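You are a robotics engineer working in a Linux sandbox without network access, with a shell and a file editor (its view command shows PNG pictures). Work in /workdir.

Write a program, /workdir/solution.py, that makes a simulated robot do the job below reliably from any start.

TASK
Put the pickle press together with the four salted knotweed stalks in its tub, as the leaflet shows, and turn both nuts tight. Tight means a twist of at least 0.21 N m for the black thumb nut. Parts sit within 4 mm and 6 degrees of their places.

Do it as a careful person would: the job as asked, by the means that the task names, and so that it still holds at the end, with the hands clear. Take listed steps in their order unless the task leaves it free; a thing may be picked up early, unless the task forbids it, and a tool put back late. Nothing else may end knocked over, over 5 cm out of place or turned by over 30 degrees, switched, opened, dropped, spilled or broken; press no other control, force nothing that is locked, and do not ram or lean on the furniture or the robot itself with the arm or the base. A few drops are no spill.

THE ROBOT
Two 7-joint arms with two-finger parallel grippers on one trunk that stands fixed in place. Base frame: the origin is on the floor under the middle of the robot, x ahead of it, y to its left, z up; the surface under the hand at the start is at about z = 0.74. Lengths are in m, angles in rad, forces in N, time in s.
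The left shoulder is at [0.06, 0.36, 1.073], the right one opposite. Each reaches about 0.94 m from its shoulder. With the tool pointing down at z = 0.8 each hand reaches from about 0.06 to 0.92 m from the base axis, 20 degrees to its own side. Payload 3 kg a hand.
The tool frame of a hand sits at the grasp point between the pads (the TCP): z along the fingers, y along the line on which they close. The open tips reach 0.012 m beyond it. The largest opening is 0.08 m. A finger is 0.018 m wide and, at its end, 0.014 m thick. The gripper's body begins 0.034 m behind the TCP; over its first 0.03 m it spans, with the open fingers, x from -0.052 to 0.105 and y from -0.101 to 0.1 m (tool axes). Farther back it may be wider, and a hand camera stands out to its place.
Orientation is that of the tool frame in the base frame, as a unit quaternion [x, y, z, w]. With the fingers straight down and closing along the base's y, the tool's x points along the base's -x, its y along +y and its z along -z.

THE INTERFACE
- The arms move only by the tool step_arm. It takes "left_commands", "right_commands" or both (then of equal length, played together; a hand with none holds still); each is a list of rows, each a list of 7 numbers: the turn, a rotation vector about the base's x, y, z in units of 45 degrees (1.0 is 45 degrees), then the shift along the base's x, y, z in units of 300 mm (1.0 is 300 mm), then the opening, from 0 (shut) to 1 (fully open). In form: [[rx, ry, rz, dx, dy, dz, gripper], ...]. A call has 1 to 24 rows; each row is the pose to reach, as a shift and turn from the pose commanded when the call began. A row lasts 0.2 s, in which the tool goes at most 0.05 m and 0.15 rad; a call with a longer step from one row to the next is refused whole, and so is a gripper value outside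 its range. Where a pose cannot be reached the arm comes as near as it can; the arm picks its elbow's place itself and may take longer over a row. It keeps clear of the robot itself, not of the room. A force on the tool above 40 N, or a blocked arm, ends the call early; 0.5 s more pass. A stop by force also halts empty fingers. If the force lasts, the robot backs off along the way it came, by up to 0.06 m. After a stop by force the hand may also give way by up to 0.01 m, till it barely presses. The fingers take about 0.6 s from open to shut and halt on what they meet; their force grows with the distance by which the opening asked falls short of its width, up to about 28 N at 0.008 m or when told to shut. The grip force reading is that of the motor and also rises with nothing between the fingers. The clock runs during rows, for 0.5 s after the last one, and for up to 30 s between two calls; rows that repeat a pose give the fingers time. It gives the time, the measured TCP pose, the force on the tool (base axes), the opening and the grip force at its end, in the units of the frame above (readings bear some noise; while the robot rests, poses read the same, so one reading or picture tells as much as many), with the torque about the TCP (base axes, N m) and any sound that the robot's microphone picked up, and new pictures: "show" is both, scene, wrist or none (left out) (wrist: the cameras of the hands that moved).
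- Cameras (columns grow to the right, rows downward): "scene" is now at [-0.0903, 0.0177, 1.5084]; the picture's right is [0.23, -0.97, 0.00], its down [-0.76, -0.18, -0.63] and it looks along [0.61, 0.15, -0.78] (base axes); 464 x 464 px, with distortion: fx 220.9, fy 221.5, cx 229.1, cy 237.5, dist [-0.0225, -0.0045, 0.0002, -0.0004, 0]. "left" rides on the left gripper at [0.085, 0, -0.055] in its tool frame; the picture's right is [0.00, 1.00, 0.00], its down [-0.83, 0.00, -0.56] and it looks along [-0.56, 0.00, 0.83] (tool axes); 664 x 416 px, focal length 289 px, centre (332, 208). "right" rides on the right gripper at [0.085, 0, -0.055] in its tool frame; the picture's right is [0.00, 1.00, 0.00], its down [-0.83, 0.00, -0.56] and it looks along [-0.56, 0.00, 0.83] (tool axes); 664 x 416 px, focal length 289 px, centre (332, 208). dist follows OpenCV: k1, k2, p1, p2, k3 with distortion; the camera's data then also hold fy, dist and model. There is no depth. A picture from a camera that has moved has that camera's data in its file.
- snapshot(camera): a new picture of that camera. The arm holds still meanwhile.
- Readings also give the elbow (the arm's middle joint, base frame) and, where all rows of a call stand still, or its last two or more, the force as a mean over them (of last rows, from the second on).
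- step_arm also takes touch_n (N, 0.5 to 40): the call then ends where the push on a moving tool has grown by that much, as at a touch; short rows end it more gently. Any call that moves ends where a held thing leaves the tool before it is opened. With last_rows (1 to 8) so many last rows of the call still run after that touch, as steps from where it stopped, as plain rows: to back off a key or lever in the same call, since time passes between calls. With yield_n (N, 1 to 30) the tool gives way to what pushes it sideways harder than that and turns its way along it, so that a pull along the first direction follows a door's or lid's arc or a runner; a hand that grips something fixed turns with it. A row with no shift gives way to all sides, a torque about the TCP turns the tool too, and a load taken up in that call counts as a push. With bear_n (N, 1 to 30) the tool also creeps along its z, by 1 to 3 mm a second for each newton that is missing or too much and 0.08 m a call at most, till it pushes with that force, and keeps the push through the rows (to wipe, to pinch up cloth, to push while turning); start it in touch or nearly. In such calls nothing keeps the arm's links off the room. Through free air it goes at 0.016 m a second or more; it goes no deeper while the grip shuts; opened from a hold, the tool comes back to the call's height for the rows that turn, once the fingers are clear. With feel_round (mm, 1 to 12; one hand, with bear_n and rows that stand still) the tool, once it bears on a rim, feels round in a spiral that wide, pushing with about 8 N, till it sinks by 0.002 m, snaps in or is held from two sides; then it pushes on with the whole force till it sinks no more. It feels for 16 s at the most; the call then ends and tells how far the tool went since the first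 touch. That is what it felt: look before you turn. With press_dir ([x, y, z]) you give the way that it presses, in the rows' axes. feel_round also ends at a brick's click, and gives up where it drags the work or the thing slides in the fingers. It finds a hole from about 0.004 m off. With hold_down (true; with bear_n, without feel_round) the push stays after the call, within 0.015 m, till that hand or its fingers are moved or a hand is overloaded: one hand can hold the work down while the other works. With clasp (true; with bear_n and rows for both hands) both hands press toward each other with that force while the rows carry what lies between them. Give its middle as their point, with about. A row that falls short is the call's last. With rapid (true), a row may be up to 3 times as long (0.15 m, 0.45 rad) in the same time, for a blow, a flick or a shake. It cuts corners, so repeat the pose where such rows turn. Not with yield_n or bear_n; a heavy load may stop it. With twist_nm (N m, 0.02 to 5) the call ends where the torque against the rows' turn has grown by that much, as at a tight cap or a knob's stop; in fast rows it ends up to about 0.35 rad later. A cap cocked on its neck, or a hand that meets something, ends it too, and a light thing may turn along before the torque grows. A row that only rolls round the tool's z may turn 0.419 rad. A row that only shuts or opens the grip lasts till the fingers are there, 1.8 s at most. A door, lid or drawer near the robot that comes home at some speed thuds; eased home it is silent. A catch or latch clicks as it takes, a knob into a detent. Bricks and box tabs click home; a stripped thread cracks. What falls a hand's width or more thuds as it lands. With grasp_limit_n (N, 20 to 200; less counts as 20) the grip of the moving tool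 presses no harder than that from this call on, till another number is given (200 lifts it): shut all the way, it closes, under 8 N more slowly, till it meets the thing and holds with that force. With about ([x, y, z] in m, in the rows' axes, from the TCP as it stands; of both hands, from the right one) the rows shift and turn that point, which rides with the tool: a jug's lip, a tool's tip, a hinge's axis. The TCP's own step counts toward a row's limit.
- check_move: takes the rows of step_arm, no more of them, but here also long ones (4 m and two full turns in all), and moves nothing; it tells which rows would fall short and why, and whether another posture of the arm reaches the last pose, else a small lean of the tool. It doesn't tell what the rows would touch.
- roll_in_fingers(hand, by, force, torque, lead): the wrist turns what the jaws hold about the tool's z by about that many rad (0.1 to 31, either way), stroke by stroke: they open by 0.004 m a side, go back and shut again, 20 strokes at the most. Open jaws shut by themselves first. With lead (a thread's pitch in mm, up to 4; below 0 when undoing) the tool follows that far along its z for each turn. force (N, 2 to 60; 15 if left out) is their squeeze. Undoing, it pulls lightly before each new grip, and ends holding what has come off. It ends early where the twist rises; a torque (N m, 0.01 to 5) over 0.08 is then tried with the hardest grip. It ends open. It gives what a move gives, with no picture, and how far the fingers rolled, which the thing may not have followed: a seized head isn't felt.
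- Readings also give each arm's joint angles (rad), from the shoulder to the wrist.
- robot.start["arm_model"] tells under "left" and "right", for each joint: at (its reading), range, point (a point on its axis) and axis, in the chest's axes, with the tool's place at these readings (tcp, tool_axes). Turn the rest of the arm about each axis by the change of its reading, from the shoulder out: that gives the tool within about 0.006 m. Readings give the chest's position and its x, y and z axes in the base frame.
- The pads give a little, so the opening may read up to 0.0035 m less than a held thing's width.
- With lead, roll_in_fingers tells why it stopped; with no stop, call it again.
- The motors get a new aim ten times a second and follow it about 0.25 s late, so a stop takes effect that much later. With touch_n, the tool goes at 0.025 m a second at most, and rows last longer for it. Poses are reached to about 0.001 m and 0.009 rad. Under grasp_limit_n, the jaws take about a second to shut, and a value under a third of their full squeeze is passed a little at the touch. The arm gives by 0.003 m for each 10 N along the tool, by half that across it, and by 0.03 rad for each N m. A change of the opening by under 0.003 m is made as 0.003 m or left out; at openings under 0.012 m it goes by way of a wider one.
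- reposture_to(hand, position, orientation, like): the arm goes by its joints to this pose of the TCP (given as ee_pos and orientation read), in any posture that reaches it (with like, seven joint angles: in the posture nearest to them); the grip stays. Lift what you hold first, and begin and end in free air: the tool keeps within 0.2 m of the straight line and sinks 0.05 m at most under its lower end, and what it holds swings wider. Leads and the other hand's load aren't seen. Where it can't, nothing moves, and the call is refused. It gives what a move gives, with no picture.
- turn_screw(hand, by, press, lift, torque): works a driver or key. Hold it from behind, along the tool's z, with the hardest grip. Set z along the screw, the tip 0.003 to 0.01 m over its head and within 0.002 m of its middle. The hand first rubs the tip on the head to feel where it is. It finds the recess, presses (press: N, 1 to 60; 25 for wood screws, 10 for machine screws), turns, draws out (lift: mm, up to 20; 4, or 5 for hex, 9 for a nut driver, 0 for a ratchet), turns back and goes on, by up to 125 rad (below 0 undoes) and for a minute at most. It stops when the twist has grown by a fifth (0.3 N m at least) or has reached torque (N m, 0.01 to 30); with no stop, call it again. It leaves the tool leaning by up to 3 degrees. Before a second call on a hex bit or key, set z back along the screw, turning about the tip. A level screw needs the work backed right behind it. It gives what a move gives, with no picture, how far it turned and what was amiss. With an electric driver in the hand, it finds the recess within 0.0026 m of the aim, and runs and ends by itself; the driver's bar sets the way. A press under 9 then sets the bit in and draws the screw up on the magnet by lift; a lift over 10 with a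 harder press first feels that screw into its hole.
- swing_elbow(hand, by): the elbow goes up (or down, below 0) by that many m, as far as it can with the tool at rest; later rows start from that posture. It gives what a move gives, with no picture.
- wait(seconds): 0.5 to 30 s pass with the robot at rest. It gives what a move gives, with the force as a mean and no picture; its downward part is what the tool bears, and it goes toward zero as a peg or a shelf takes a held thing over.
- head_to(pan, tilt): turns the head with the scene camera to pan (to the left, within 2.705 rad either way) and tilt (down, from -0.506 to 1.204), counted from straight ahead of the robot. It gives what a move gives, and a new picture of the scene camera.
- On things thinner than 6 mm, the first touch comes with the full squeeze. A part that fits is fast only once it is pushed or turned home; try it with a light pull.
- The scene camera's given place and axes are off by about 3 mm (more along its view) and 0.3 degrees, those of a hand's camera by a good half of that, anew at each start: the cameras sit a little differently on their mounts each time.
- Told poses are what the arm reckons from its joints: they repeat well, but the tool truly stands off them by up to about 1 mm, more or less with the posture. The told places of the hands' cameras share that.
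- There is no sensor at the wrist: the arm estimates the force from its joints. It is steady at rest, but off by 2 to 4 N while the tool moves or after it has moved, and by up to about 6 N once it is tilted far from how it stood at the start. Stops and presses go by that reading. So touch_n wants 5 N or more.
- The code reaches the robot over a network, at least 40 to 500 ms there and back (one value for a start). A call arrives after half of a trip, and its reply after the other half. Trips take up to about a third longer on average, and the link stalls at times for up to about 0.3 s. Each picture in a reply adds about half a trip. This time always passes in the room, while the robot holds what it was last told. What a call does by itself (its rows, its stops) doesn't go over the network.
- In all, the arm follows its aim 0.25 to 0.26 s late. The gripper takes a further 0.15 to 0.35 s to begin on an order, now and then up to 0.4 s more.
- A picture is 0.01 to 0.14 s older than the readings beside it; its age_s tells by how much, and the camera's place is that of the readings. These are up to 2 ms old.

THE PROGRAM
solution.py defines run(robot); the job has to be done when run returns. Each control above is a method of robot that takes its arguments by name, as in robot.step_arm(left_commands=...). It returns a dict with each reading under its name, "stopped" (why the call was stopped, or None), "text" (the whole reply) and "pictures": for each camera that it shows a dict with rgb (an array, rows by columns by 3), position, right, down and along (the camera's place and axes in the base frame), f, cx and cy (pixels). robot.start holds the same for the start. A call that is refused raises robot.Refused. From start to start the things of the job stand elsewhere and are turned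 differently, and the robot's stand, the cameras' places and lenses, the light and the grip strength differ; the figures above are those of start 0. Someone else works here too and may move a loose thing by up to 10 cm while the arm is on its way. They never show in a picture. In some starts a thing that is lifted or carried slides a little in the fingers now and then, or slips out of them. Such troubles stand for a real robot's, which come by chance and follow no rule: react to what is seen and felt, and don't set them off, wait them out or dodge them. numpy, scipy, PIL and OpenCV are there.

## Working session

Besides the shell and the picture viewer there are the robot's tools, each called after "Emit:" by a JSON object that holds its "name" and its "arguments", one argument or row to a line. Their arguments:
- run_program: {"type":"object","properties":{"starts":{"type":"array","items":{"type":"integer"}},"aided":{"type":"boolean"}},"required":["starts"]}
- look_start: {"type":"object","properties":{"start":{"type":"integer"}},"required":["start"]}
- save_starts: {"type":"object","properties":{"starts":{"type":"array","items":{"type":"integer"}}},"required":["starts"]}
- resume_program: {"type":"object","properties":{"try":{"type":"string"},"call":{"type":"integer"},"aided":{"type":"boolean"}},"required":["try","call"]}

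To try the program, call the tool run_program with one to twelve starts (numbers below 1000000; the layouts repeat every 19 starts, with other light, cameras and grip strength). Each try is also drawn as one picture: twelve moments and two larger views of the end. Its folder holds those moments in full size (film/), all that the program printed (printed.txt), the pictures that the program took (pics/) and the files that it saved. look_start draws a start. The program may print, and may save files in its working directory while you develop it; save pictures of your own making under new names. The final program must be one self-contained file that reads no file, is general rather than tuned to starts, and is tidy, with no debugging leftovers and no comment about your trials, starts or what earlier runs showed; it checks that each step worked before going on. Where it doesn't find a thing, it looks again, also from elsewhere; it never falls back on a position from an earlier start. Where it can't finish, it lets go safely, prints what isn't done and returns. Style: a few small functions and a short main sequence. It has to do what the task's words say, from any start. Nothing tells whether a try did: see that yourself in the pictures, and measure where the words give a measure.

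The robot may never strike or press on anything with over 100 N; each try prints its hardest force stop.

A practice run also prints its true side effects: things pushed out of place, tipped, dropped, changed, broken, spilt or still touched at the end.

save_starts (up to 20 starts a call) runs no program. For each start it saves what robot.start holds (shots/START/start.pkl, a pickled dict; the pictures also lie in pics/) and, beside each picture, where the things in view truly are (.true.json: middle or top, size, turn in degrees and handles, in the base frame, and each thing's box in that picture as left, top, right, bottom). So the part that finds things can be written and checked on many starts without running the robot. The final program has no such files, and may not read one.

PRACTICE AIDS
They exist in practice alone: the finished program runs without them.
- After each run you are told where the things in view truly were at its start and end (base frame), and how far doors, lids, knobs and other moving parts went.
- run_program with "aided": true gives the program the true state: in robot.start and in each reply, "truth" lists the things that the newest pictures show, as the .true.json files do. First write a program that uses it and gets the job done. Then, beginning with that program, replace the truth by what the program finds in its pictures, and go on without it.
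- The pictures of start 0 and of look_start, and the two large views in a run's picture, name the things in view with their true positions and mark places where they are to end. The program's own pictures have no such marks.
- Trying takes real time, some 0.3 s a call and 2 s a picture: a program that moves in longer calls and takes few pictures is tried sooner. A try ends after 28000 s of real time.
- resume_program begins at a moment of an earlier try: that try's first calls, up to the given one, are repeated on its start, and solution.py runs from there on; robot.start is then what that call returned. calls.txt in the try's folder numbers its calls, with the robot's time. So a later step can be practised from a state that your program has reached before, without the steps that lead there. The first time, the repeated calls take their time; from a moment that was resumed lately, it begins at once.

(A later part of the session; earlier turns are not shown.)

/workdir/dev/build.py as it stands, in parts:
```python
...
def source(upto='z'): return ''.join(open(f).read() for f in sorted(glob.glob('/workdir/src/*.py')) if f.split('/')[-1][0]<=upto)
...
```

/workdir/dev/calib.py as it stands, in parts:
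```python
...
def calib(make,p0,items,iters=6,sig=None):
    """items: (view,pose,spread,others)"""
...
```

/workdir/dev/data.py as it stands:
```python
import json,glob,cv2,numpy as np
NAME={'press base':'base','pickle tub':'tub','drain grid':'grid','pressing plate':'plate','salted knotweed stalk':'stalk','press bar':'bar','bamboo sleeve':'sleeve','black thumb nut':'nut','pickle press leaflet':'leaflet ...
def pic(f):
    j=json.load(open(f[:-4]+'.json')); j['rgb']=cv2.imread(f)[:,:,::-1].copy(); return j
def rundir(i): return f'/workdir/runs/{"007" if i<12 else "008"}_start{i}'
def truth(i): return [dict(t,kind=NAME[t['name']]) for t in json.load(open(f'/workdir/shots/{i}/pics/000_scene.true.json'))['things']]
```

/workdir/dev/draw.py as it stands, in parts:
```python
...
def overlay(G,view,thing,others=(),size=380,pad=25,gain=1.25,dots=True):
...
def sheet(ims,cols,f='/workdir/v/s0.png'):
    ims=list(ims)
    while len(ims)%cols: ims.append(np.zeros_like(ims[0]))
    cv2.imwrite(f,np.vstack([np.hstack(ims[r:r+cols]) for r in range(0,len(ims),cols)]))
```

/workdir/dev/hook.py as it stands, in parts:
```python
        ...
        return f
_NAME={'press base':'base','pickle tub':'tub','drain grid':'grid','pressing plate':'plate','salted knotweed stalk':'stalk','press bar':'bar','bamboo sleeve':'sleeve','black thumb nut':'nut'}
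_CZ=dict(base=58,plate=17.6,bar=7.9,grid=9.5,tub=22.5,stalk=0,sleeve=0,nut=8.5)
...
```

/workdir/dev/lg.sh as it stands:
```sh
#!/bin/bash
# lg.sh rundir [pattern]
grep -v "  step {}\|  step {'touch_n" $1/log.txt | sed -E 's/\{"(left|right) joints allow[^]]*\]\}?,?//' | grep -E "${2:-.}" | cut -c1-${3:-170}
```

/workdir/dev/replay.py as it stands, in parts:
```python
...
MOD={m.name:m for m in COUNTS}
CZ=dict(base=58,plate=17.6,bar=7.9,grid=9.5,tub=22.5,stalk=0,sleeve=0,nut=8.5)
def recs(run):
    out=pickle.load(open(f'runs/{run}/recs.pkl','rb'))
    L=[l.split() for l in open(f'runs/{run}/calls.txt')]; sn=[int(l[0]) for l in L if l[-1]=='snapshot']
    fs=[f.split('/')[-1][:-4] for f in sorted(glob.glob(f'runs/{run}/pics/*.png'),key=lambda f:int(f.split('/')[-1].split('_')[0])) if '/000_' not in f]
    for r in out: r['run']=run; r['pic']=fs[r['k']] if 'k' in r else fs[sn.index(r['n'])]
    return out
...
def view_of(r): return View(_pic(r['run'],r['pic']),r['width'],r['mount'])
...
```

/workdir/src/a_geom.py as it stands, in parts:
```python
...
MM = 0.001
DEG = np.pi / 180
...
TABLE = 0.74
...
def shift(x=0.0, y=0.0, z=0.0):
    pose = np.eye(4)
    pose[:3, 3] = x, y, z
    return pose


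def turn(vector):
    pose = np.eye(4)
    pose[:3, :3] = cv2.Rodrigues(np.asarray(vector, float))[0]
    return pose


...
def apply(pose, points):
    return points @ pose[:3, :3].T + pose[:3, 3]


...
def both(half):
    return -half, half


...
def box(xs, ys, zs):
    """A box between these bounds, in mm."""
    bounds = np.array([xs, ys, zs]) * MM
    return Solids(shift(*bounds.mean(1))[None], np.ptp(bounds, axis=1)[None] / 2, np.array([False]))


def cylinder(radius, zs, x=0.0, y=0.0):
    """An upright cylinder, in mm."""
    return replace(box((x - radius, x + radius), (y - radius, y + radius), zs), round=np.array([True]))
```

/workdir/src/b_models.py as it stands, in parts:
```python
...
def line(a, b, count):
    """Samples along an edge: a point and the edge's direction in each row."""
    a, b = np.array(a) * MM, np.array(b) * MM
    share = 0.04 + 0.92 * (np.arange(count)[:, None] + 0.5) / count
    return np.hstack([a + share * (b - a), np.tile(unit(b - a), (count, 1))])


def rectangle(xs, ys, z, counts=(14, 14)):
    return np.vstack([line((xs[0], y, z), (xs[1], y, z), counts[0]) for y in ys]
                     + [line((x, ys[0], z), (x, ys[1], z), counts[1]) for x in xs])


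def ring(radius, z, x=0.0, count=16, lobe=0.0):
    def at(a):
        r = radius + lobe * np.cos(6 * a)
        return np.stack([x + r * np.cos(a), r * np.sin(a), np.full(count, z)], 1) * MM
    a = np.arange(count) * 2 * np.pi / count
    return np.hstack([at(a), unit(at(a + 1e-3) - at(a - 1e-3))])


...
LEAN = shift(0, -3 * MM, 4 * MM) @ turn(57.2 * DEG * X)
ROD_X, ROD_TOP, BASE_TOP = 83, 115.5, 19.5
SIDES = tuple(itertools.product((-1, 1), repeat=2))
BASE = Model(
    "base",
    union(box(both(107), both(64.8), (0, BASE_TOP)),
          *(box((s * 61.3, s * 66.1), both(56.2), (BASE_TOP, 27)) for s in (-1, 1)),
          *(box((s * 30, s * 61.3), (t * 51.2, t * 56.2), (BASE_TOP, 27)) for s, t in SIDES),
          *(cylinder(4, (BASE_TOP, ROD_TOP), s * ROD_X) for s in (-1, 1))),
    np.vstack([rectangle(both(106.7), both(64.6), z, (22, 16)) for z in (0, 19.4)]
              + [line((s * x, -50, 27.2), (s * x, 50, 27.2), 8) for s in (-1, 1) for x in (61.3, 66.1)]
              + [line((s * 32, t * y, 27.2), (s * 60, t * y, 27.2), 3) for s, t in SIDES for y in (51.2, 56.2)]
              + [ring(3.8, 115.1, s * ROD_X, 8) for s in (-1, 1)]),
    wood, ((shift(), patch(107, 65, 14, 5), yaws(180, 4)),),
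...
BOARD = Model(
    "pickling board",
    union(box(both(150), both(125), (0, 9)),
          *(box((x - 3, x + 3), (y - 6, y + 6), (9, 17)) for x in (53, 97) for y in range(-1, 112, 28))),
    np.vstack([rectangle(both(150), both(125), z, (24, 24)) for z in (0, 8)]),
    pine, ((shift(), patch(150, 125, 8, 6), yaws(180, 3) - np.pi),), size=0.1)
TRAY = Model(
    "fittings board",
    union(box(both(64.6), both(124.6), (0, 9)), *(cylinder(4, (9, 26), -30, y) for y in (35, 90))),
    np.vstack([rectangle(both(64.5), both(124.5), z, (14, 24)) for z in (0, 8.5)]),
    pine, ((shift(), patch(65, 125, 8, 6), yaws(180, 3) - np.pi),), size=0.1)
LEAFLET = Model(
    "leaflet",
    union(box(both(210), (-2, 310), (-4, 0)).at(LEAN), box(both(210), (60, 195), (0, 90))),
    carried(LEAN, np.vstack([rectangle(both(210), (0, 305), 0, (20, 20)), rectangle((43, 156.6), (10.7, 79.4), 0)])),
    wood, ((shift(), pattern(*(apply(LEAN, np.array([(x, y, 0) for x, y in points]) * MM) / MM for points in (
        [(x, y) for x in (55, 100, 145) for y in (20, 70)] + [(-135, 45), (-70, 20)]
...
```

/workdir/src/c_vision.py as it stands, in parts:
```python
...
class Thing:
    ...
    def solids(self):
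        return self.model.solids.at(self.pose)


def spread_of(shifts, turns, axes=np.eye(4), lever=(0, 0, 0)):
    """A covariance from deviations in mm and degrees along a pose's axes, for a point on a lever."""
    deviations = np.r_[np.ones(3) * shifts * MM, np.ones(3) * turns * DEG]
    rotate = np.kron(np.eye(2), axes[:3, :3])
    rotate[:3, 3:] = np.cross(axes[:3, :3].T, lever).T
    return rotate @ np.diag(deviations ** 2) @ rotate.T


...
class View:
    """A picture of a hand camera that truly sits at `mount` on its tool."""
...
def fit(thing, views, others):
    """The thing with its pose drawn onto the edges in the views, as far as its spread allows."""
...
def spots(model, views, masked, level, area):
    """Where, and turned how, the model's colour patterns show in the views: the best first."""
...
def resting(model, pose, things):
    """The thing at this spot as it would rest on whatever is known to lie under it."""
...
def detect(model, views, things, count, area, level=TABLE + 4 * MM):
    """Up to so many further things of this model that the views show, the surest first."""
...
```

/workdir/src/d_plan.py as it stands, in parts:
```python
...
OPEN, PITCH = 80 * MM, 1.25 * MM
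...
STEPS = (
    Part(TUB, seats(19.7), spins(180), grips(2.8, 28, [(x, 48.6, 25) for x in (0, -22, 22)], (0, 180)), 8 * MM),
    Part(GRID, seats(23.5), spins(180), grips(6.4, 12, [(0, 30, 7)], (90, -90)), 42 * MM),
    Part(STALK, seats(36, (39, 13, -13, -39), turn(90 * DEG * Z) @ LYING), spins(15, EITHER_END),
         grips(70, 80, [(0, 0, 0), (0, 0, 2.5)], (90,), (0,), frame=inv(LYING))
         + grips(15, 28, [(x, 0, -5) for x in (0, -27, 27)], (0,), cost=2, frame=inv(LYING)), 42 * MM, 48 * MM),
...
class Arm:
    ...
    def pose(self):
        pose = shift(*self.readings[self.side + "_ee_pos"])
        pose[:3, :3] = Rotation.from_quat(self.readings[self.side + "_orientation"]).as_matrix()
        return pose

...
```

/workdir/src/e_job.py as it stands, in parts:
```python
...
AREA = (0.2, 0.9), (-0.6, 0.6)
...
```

```bash
cd /workdir && cat > /tmp/a.py <<'E'
exec(open('dev/calib.py').read()); exec(source('e'))
R=recs('009_start0')+recs('009_start1')
U={}
for r in R: U.setdefault((r['run'],r['n']),r)
it=[]
for r in U.values():
    T=[t for t in r['truth'] if t['name']=='press base']
    if not T: continue
    v=view_of(r); b=shift(*T[0]['centre'][:2],TABLE)@turn(T[0]['yaw']*DEG*Z)
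    if np.linalg.norm((v.tool[:3,3]-b[:3,3])[:2])>0.1: continue
    oth=[MOD[r['model']].solids.at(r['out'])] if r['model']!='tub' else []
    for p in STEPS[1:]:
        for s in p.seats:
            c=apply(b@s,CZ[p.model.name]*MM*Z)
            if any(NAME[t['name']]==p.model.name and np.linalg.norm(c-t['centre'])<0.009 for t in r['truth']): oth.append(p.model.solids.at(b@s))
    it.append((v,b,spread_of((0.7,0.7,0.4),(0.2,0.2,0.4)),oth))
it=it[::2]; print(len(it))
mk=lambda p:replace(BASE,edges=np.vstack([rectangle(both(x), both(y), z, (22, 16)) for x,y,z in (p[0:3],p[3:6])]
              + [line((s * x, -50, p[10]), (s * x, 50, p[10]), 8) for s in (-1, 1) for x in p[6:8]]
              + [line((s * 32, t * y, p[10]), (s * 60, t * y, p[10]), 3) for s, t in SIDES for y in p[8:10]]
              + [ring(p[11], p[12], s * p[13], 8) for s in (-1, 1)]),tubes=tuple((s * p[13], p[14], 25, 113) for s in (-1, 1)))
p,poses=calib(mk,[106.7,64.6,0,106.7,64.6,19.4,61.3,66.1,51.2,56.2,27.2,3.8,115.1,83,3.8],it,sig=[.7]*15,iters=5)
E
python3 /tmp/a.py
```

```text
43
p [ 1.0664e+02  6.4470e+01 -7.0000e-02  1.0702e+02  6.4660e+01  1.8690e+01
  6.1010e+01  6.6020e+01  5.1230e+01  5.6110e+01  2.7110e+01  3.7600e+00
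  1.1478e+02  8.2740e+01  3.8500e+00] sd [0.25 0.22 0.67 0.12 0.09 0.22 0.09 0.09 0.08 0.08 0.2  0.08 0.17 0.12
 0.03] match 0.707
dz [ 0.   0.1 -0.1 -0.1  0.1  0.   0.1  0.   0.2  0.1  0.   0.1  0.1 -0.
 -0.1  0.2  0.   0.1  0.1  0.   0.   0.1 -0.3 -0.  -0.4 -0.2 -0.  -0.
 -0.3 -0.2 -0.1 -0.1 -0.1  0.2  0.1  0.  -0.1 -0.1 -0.1  0.1 -0.  -0.
 -0. ]
```

```bash
cd /workdir && dev/lg.sh runs/009_start0 'identify|TROUBLE' 200; dev/lg.sh runs/009_start0 'rolled|height|TIGHT' 100 | tr '\n' ' ' | cut -c1-1800
```

```text
[12 14s] identify True bas0.65 lea0.66 pic0.75 fit0.79 pla0.86 bar0.91 gri0.91 tub0.79 sta0.94 sta0.83 sta0.81 sta0.85 nut0.91 nut0.69 sle0.91 sle0.77
[59 97s] identify True bas0.74 lea0.66 pic0.75 fit0.79 pla0.86 bar0.91 sta0.94 sta0.83 sta0.81 sta0.85 nut0.91 nut0.69 sle0.91 sle0.77 tub0.00
[209 307s] TROUBLE no sleeve can be taken
[222 328s] identify False bas0.64 lea0.68 pic0.85 fit0.81 bar0.88 nut0.89 nut0.66 sle0.71 tub0.00 gri0.00 sta0.00 sta0.00 sta0.00 sta0.00 pla0.00 sle0.00
[228 340s] identify False bas0.64 lea0.64 pic0.75 fit0.77 bar0.85 nut0.88 nut0.65 sle0.77 tub0.00 gri0.00 sta0.00 sta0.00 sta0.00 sta0.00 pla0.00 sle0.00
[234 354s] identify True bas0.55 lea0.69 pic0.75 fit0.74 bar0.85 nut0.83 nut0.65 sle0.75 tub0.00 gri0.00 sta0.00 sta0.00 sta0.00 sta0.00 pla0.00 sle0.00
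[240 372s] TROUBLE no sleeve can be taken
[253 392s] identify True bas0.56 lea0.68 pic0.86 fit0.81 bar0.88 nut0.90 nut0.67 sle0.68 tub0.00 gri0.00 sta0.00 sta0.00 sta0.00 sta0.00 pla0.00 sle0.00
[371 579s] TIGHTEN [374 583s]  nut height 6.67 [380 595s]  rolled -240 of -240 [387 607s]  rolled -241 of -240 [393 618s]  rolled -240 of -240 [400 631s]  rolled -240 of -240 [405 642s]  rolled -240 of -240 [411 653s]  rolled -240 of -240 [419 674s]  rolled -240 of -240 [425 695s]  rolled -240 of -240 [432 714s]  rolled -240 of -240 [438 724s]  rolled -14 of -240 [442 732s]  rolled -10 of -36 [445 734s]  nut height -0.60 [445 734s] TIGHTEN [448 739s]  nut height 7.52 [454 750s]  rolled -240 of -240 [460 762s]  rolled -240 of -240 [466 773s]  rolled -240 of -240 [473 785s]  rolled -240 of -240 [480 797s]  rolled -240 of -240 [486 808s]  rolled -240 of -240 [493 820s]  rolled -240 of -240 [501 840s]  rolled -240 of -240 [509 862s]  rolled -240 of -240 [516 872s]  rolled -7 of -240 [520 879s]  rolled -4 of -36 [523 881s]  nut height 0.90 [523 881s] TIGHTEN [526 887s]  nut height -0.61 [533 897s]  rolled -1 of -36 [536 900s]  nut height 1.51 
```

```bash
cd /workdir && python3 - <<'E'
p='src/b_models.py'; s=open(p).read()
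s=s.replace("np.vstack([rectangle(both(106.7), both(64.6), z, (22, 16)) for z in (0, 19.4)]","np.vstack([rectangle(both(x), both(64.6), z, (22, 16)) for x, z in ((106.7, 0), (107, 18.8))]")
s=s.replace("line((s * x, -50, 27.2), (s * x, 50, 27.2), 8) for s in (-1, 1) for x in (61.3, 66.1)]","line((s * x, -50, 27.1), (s * x, 50, 27.1), 8) for s in (-1, 1) for x in (61.1, 66)]")
s=s.replace("line((s * 32, t * y, 27.2), (s * 60, t * y, 27.2), 3)","line((s * 32, t * y, 27.1), (s * 60, t * y, 27.1), 3)").replace("ring(3.8, 115.1, s * ROD_X, 8)","ring(3.8, 114.8, s * ROD_X, 8)")
s=s.replace("box(both(107), both(64.8), (0, BASE_TOP))","box(both(106.9), both(64.7), (0, BASE_TOP - 0.5))").replace("cylinder(4, (BASE_TOP, ROD_TOP), s * ROD_X)","cylinder(3.9, (BASE_TOP, ROD_TOP - 0.5), s * ROD_X)")
s=s.replace("box(both(106.9), both(64.7), (0, BASE_TOP - 0.5))","box(both(106.9), both(64.7), (0, BASE_TOP))").replace("cylinder(3.9, (BASE_TOP, ROD_TOP - 0.5), s * ROD_X)","cylinder(3.9, (BASE_TOP, ROD_TOP), s * ROD_X)").replace("ROD_X, ROD_TOP, BASE_TOP = 83, 115.5, 19.5","ROD_X, ROD_TOP, BASE_TOP = 83, 115, 19")
open(p,'w').write(s)
E
awk '$NF=="snapshot"{n++; if($1>205&&$1<256) printf "%s:%s ",$1,n}' runs/009_start0/calls.txt; ls runs/009_start0/pics/*.png | sed 's/.*\///' | awk -F_ '$1>240&&$1<298' | tr '\n' ' '
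```

```text
209:40 213:41 216:42 219:43 222:44 225:45 228:46 231:47 234:48 240:49 244:50 247:51 250:52 253:53 244_right.png 248_right.png 252_left.png 255_right.png 258_left.png 262_right.png 265_left.png 268_right.png 272_left.png 279_right.png 283_right.png 286_left.png 289_right.png 293_left.png 
```

```bash
cd /workdir && cat > /tmp/a.py <<'E'
exec(open('dev/replay.py').read())
R=recs('009_start0'); M={r['pic'].split('_')[1]:r['mount'] for r in R}
for names in (['248_right','252_left','255_right','258_left'],['283_right','286_left','289_right','293_left']):
    V=[View(pic(f'runs/009_start0/pics/{n}.png'),OPEN,M[n.split('_')[1]]) for n in names]
    things=[]
    for m in (LEAFLET,BOARD,TRAY): things+=detect(m,V,things,1,AREA)
    for sc,p in spots(BASE,V,[things[0].solids],TABLE+4*MM,AREA)[:4]:
        g=resting(BASE,p,things); t=fit(g,V,[x.solids for x in things])
        oth=[q.model.solids.at(t.pose@s) for q in STEPS[1:5] for s in q.seats]
        t2=fit(g,V,[x.solids for x in things]+oth)
        print(round(sc,2),round(t.match,2),round(t2.match,2),t.pose[:3,3].round(4))
E
python3 /tmp/a.py
```

```text
0.75 0.52 0.64 [0.4581 0.0028 0.7401]
0.57 0.46 0.49 [0.4597 0.0203 0.7399]
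0.51 0.53 0.5 [ 0.4565 -0.0222  0.74  ]
0.49 0.32 0.37 [ 0.4131 -0.0375  0.7401]
0.75 0.54 0.63 [0.4581 0.006  0.7399]
0.73 0.57 0.63 [ 0.4571 -0.0068  0.74  ]
0.57 0.37 0.41 [0.4621 0.0473 0.74  ]
0.49 0.32 0.36 [ 0.4131 -0.0364  0.7401]
```

```bash
cd /workdir && cat > /tmp/a.py <<'E'
exec(open('dev/replay.py').read())
R=recs('009_start0'); M={r['pic'].split('_')[1]:r['mount'] for r in R}
print([ (r['n'],[t['centre'] for t in r['truth'] if 'base' in t['name']]) for r in R if 200<r['n']<295][::2])
names=['283_right','286_left','289_right','293_left']
V=[View(pic(f'runs/009_start0/pics/{n}.png'),OPEN,M[n.split('_')[1]]) for n in names]
ims=[]
for y in (0.006,-0.0068):
    t=Thing(BASE,shift(0.458,y,TABLE)@turn(-5*DEG*Z),spread_of((1,1,.5),(.3,.3,1)))
    t=fit(t,V,[]); print(t.pose[:3,3],t.match)
    ims+=[draw.overlay(globals(),v,t,[],size=400,pad=15,gain=1.5) for v in V]
draw.sheet(ims,4)
E
python3 /tmp/a.py
```

```text
[(205, [[0.457, -0.003, 0.798]]), (240, [[0.457, -0.003, 0.798]]), (267, [[0.457, -0.003, 0.798]]), (279, [[0.457, -0.003, 0.798]]), (288, [[0.457, -0.003, 0.798]]), (290, [[0.457, -0.003, 0.798]])]
[0.45802664 0.00606053 0.73997044] 0.5387434194013884
[ 0.45774399 -0.00689799  0.7398925 ] 0.5729486173465496
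```

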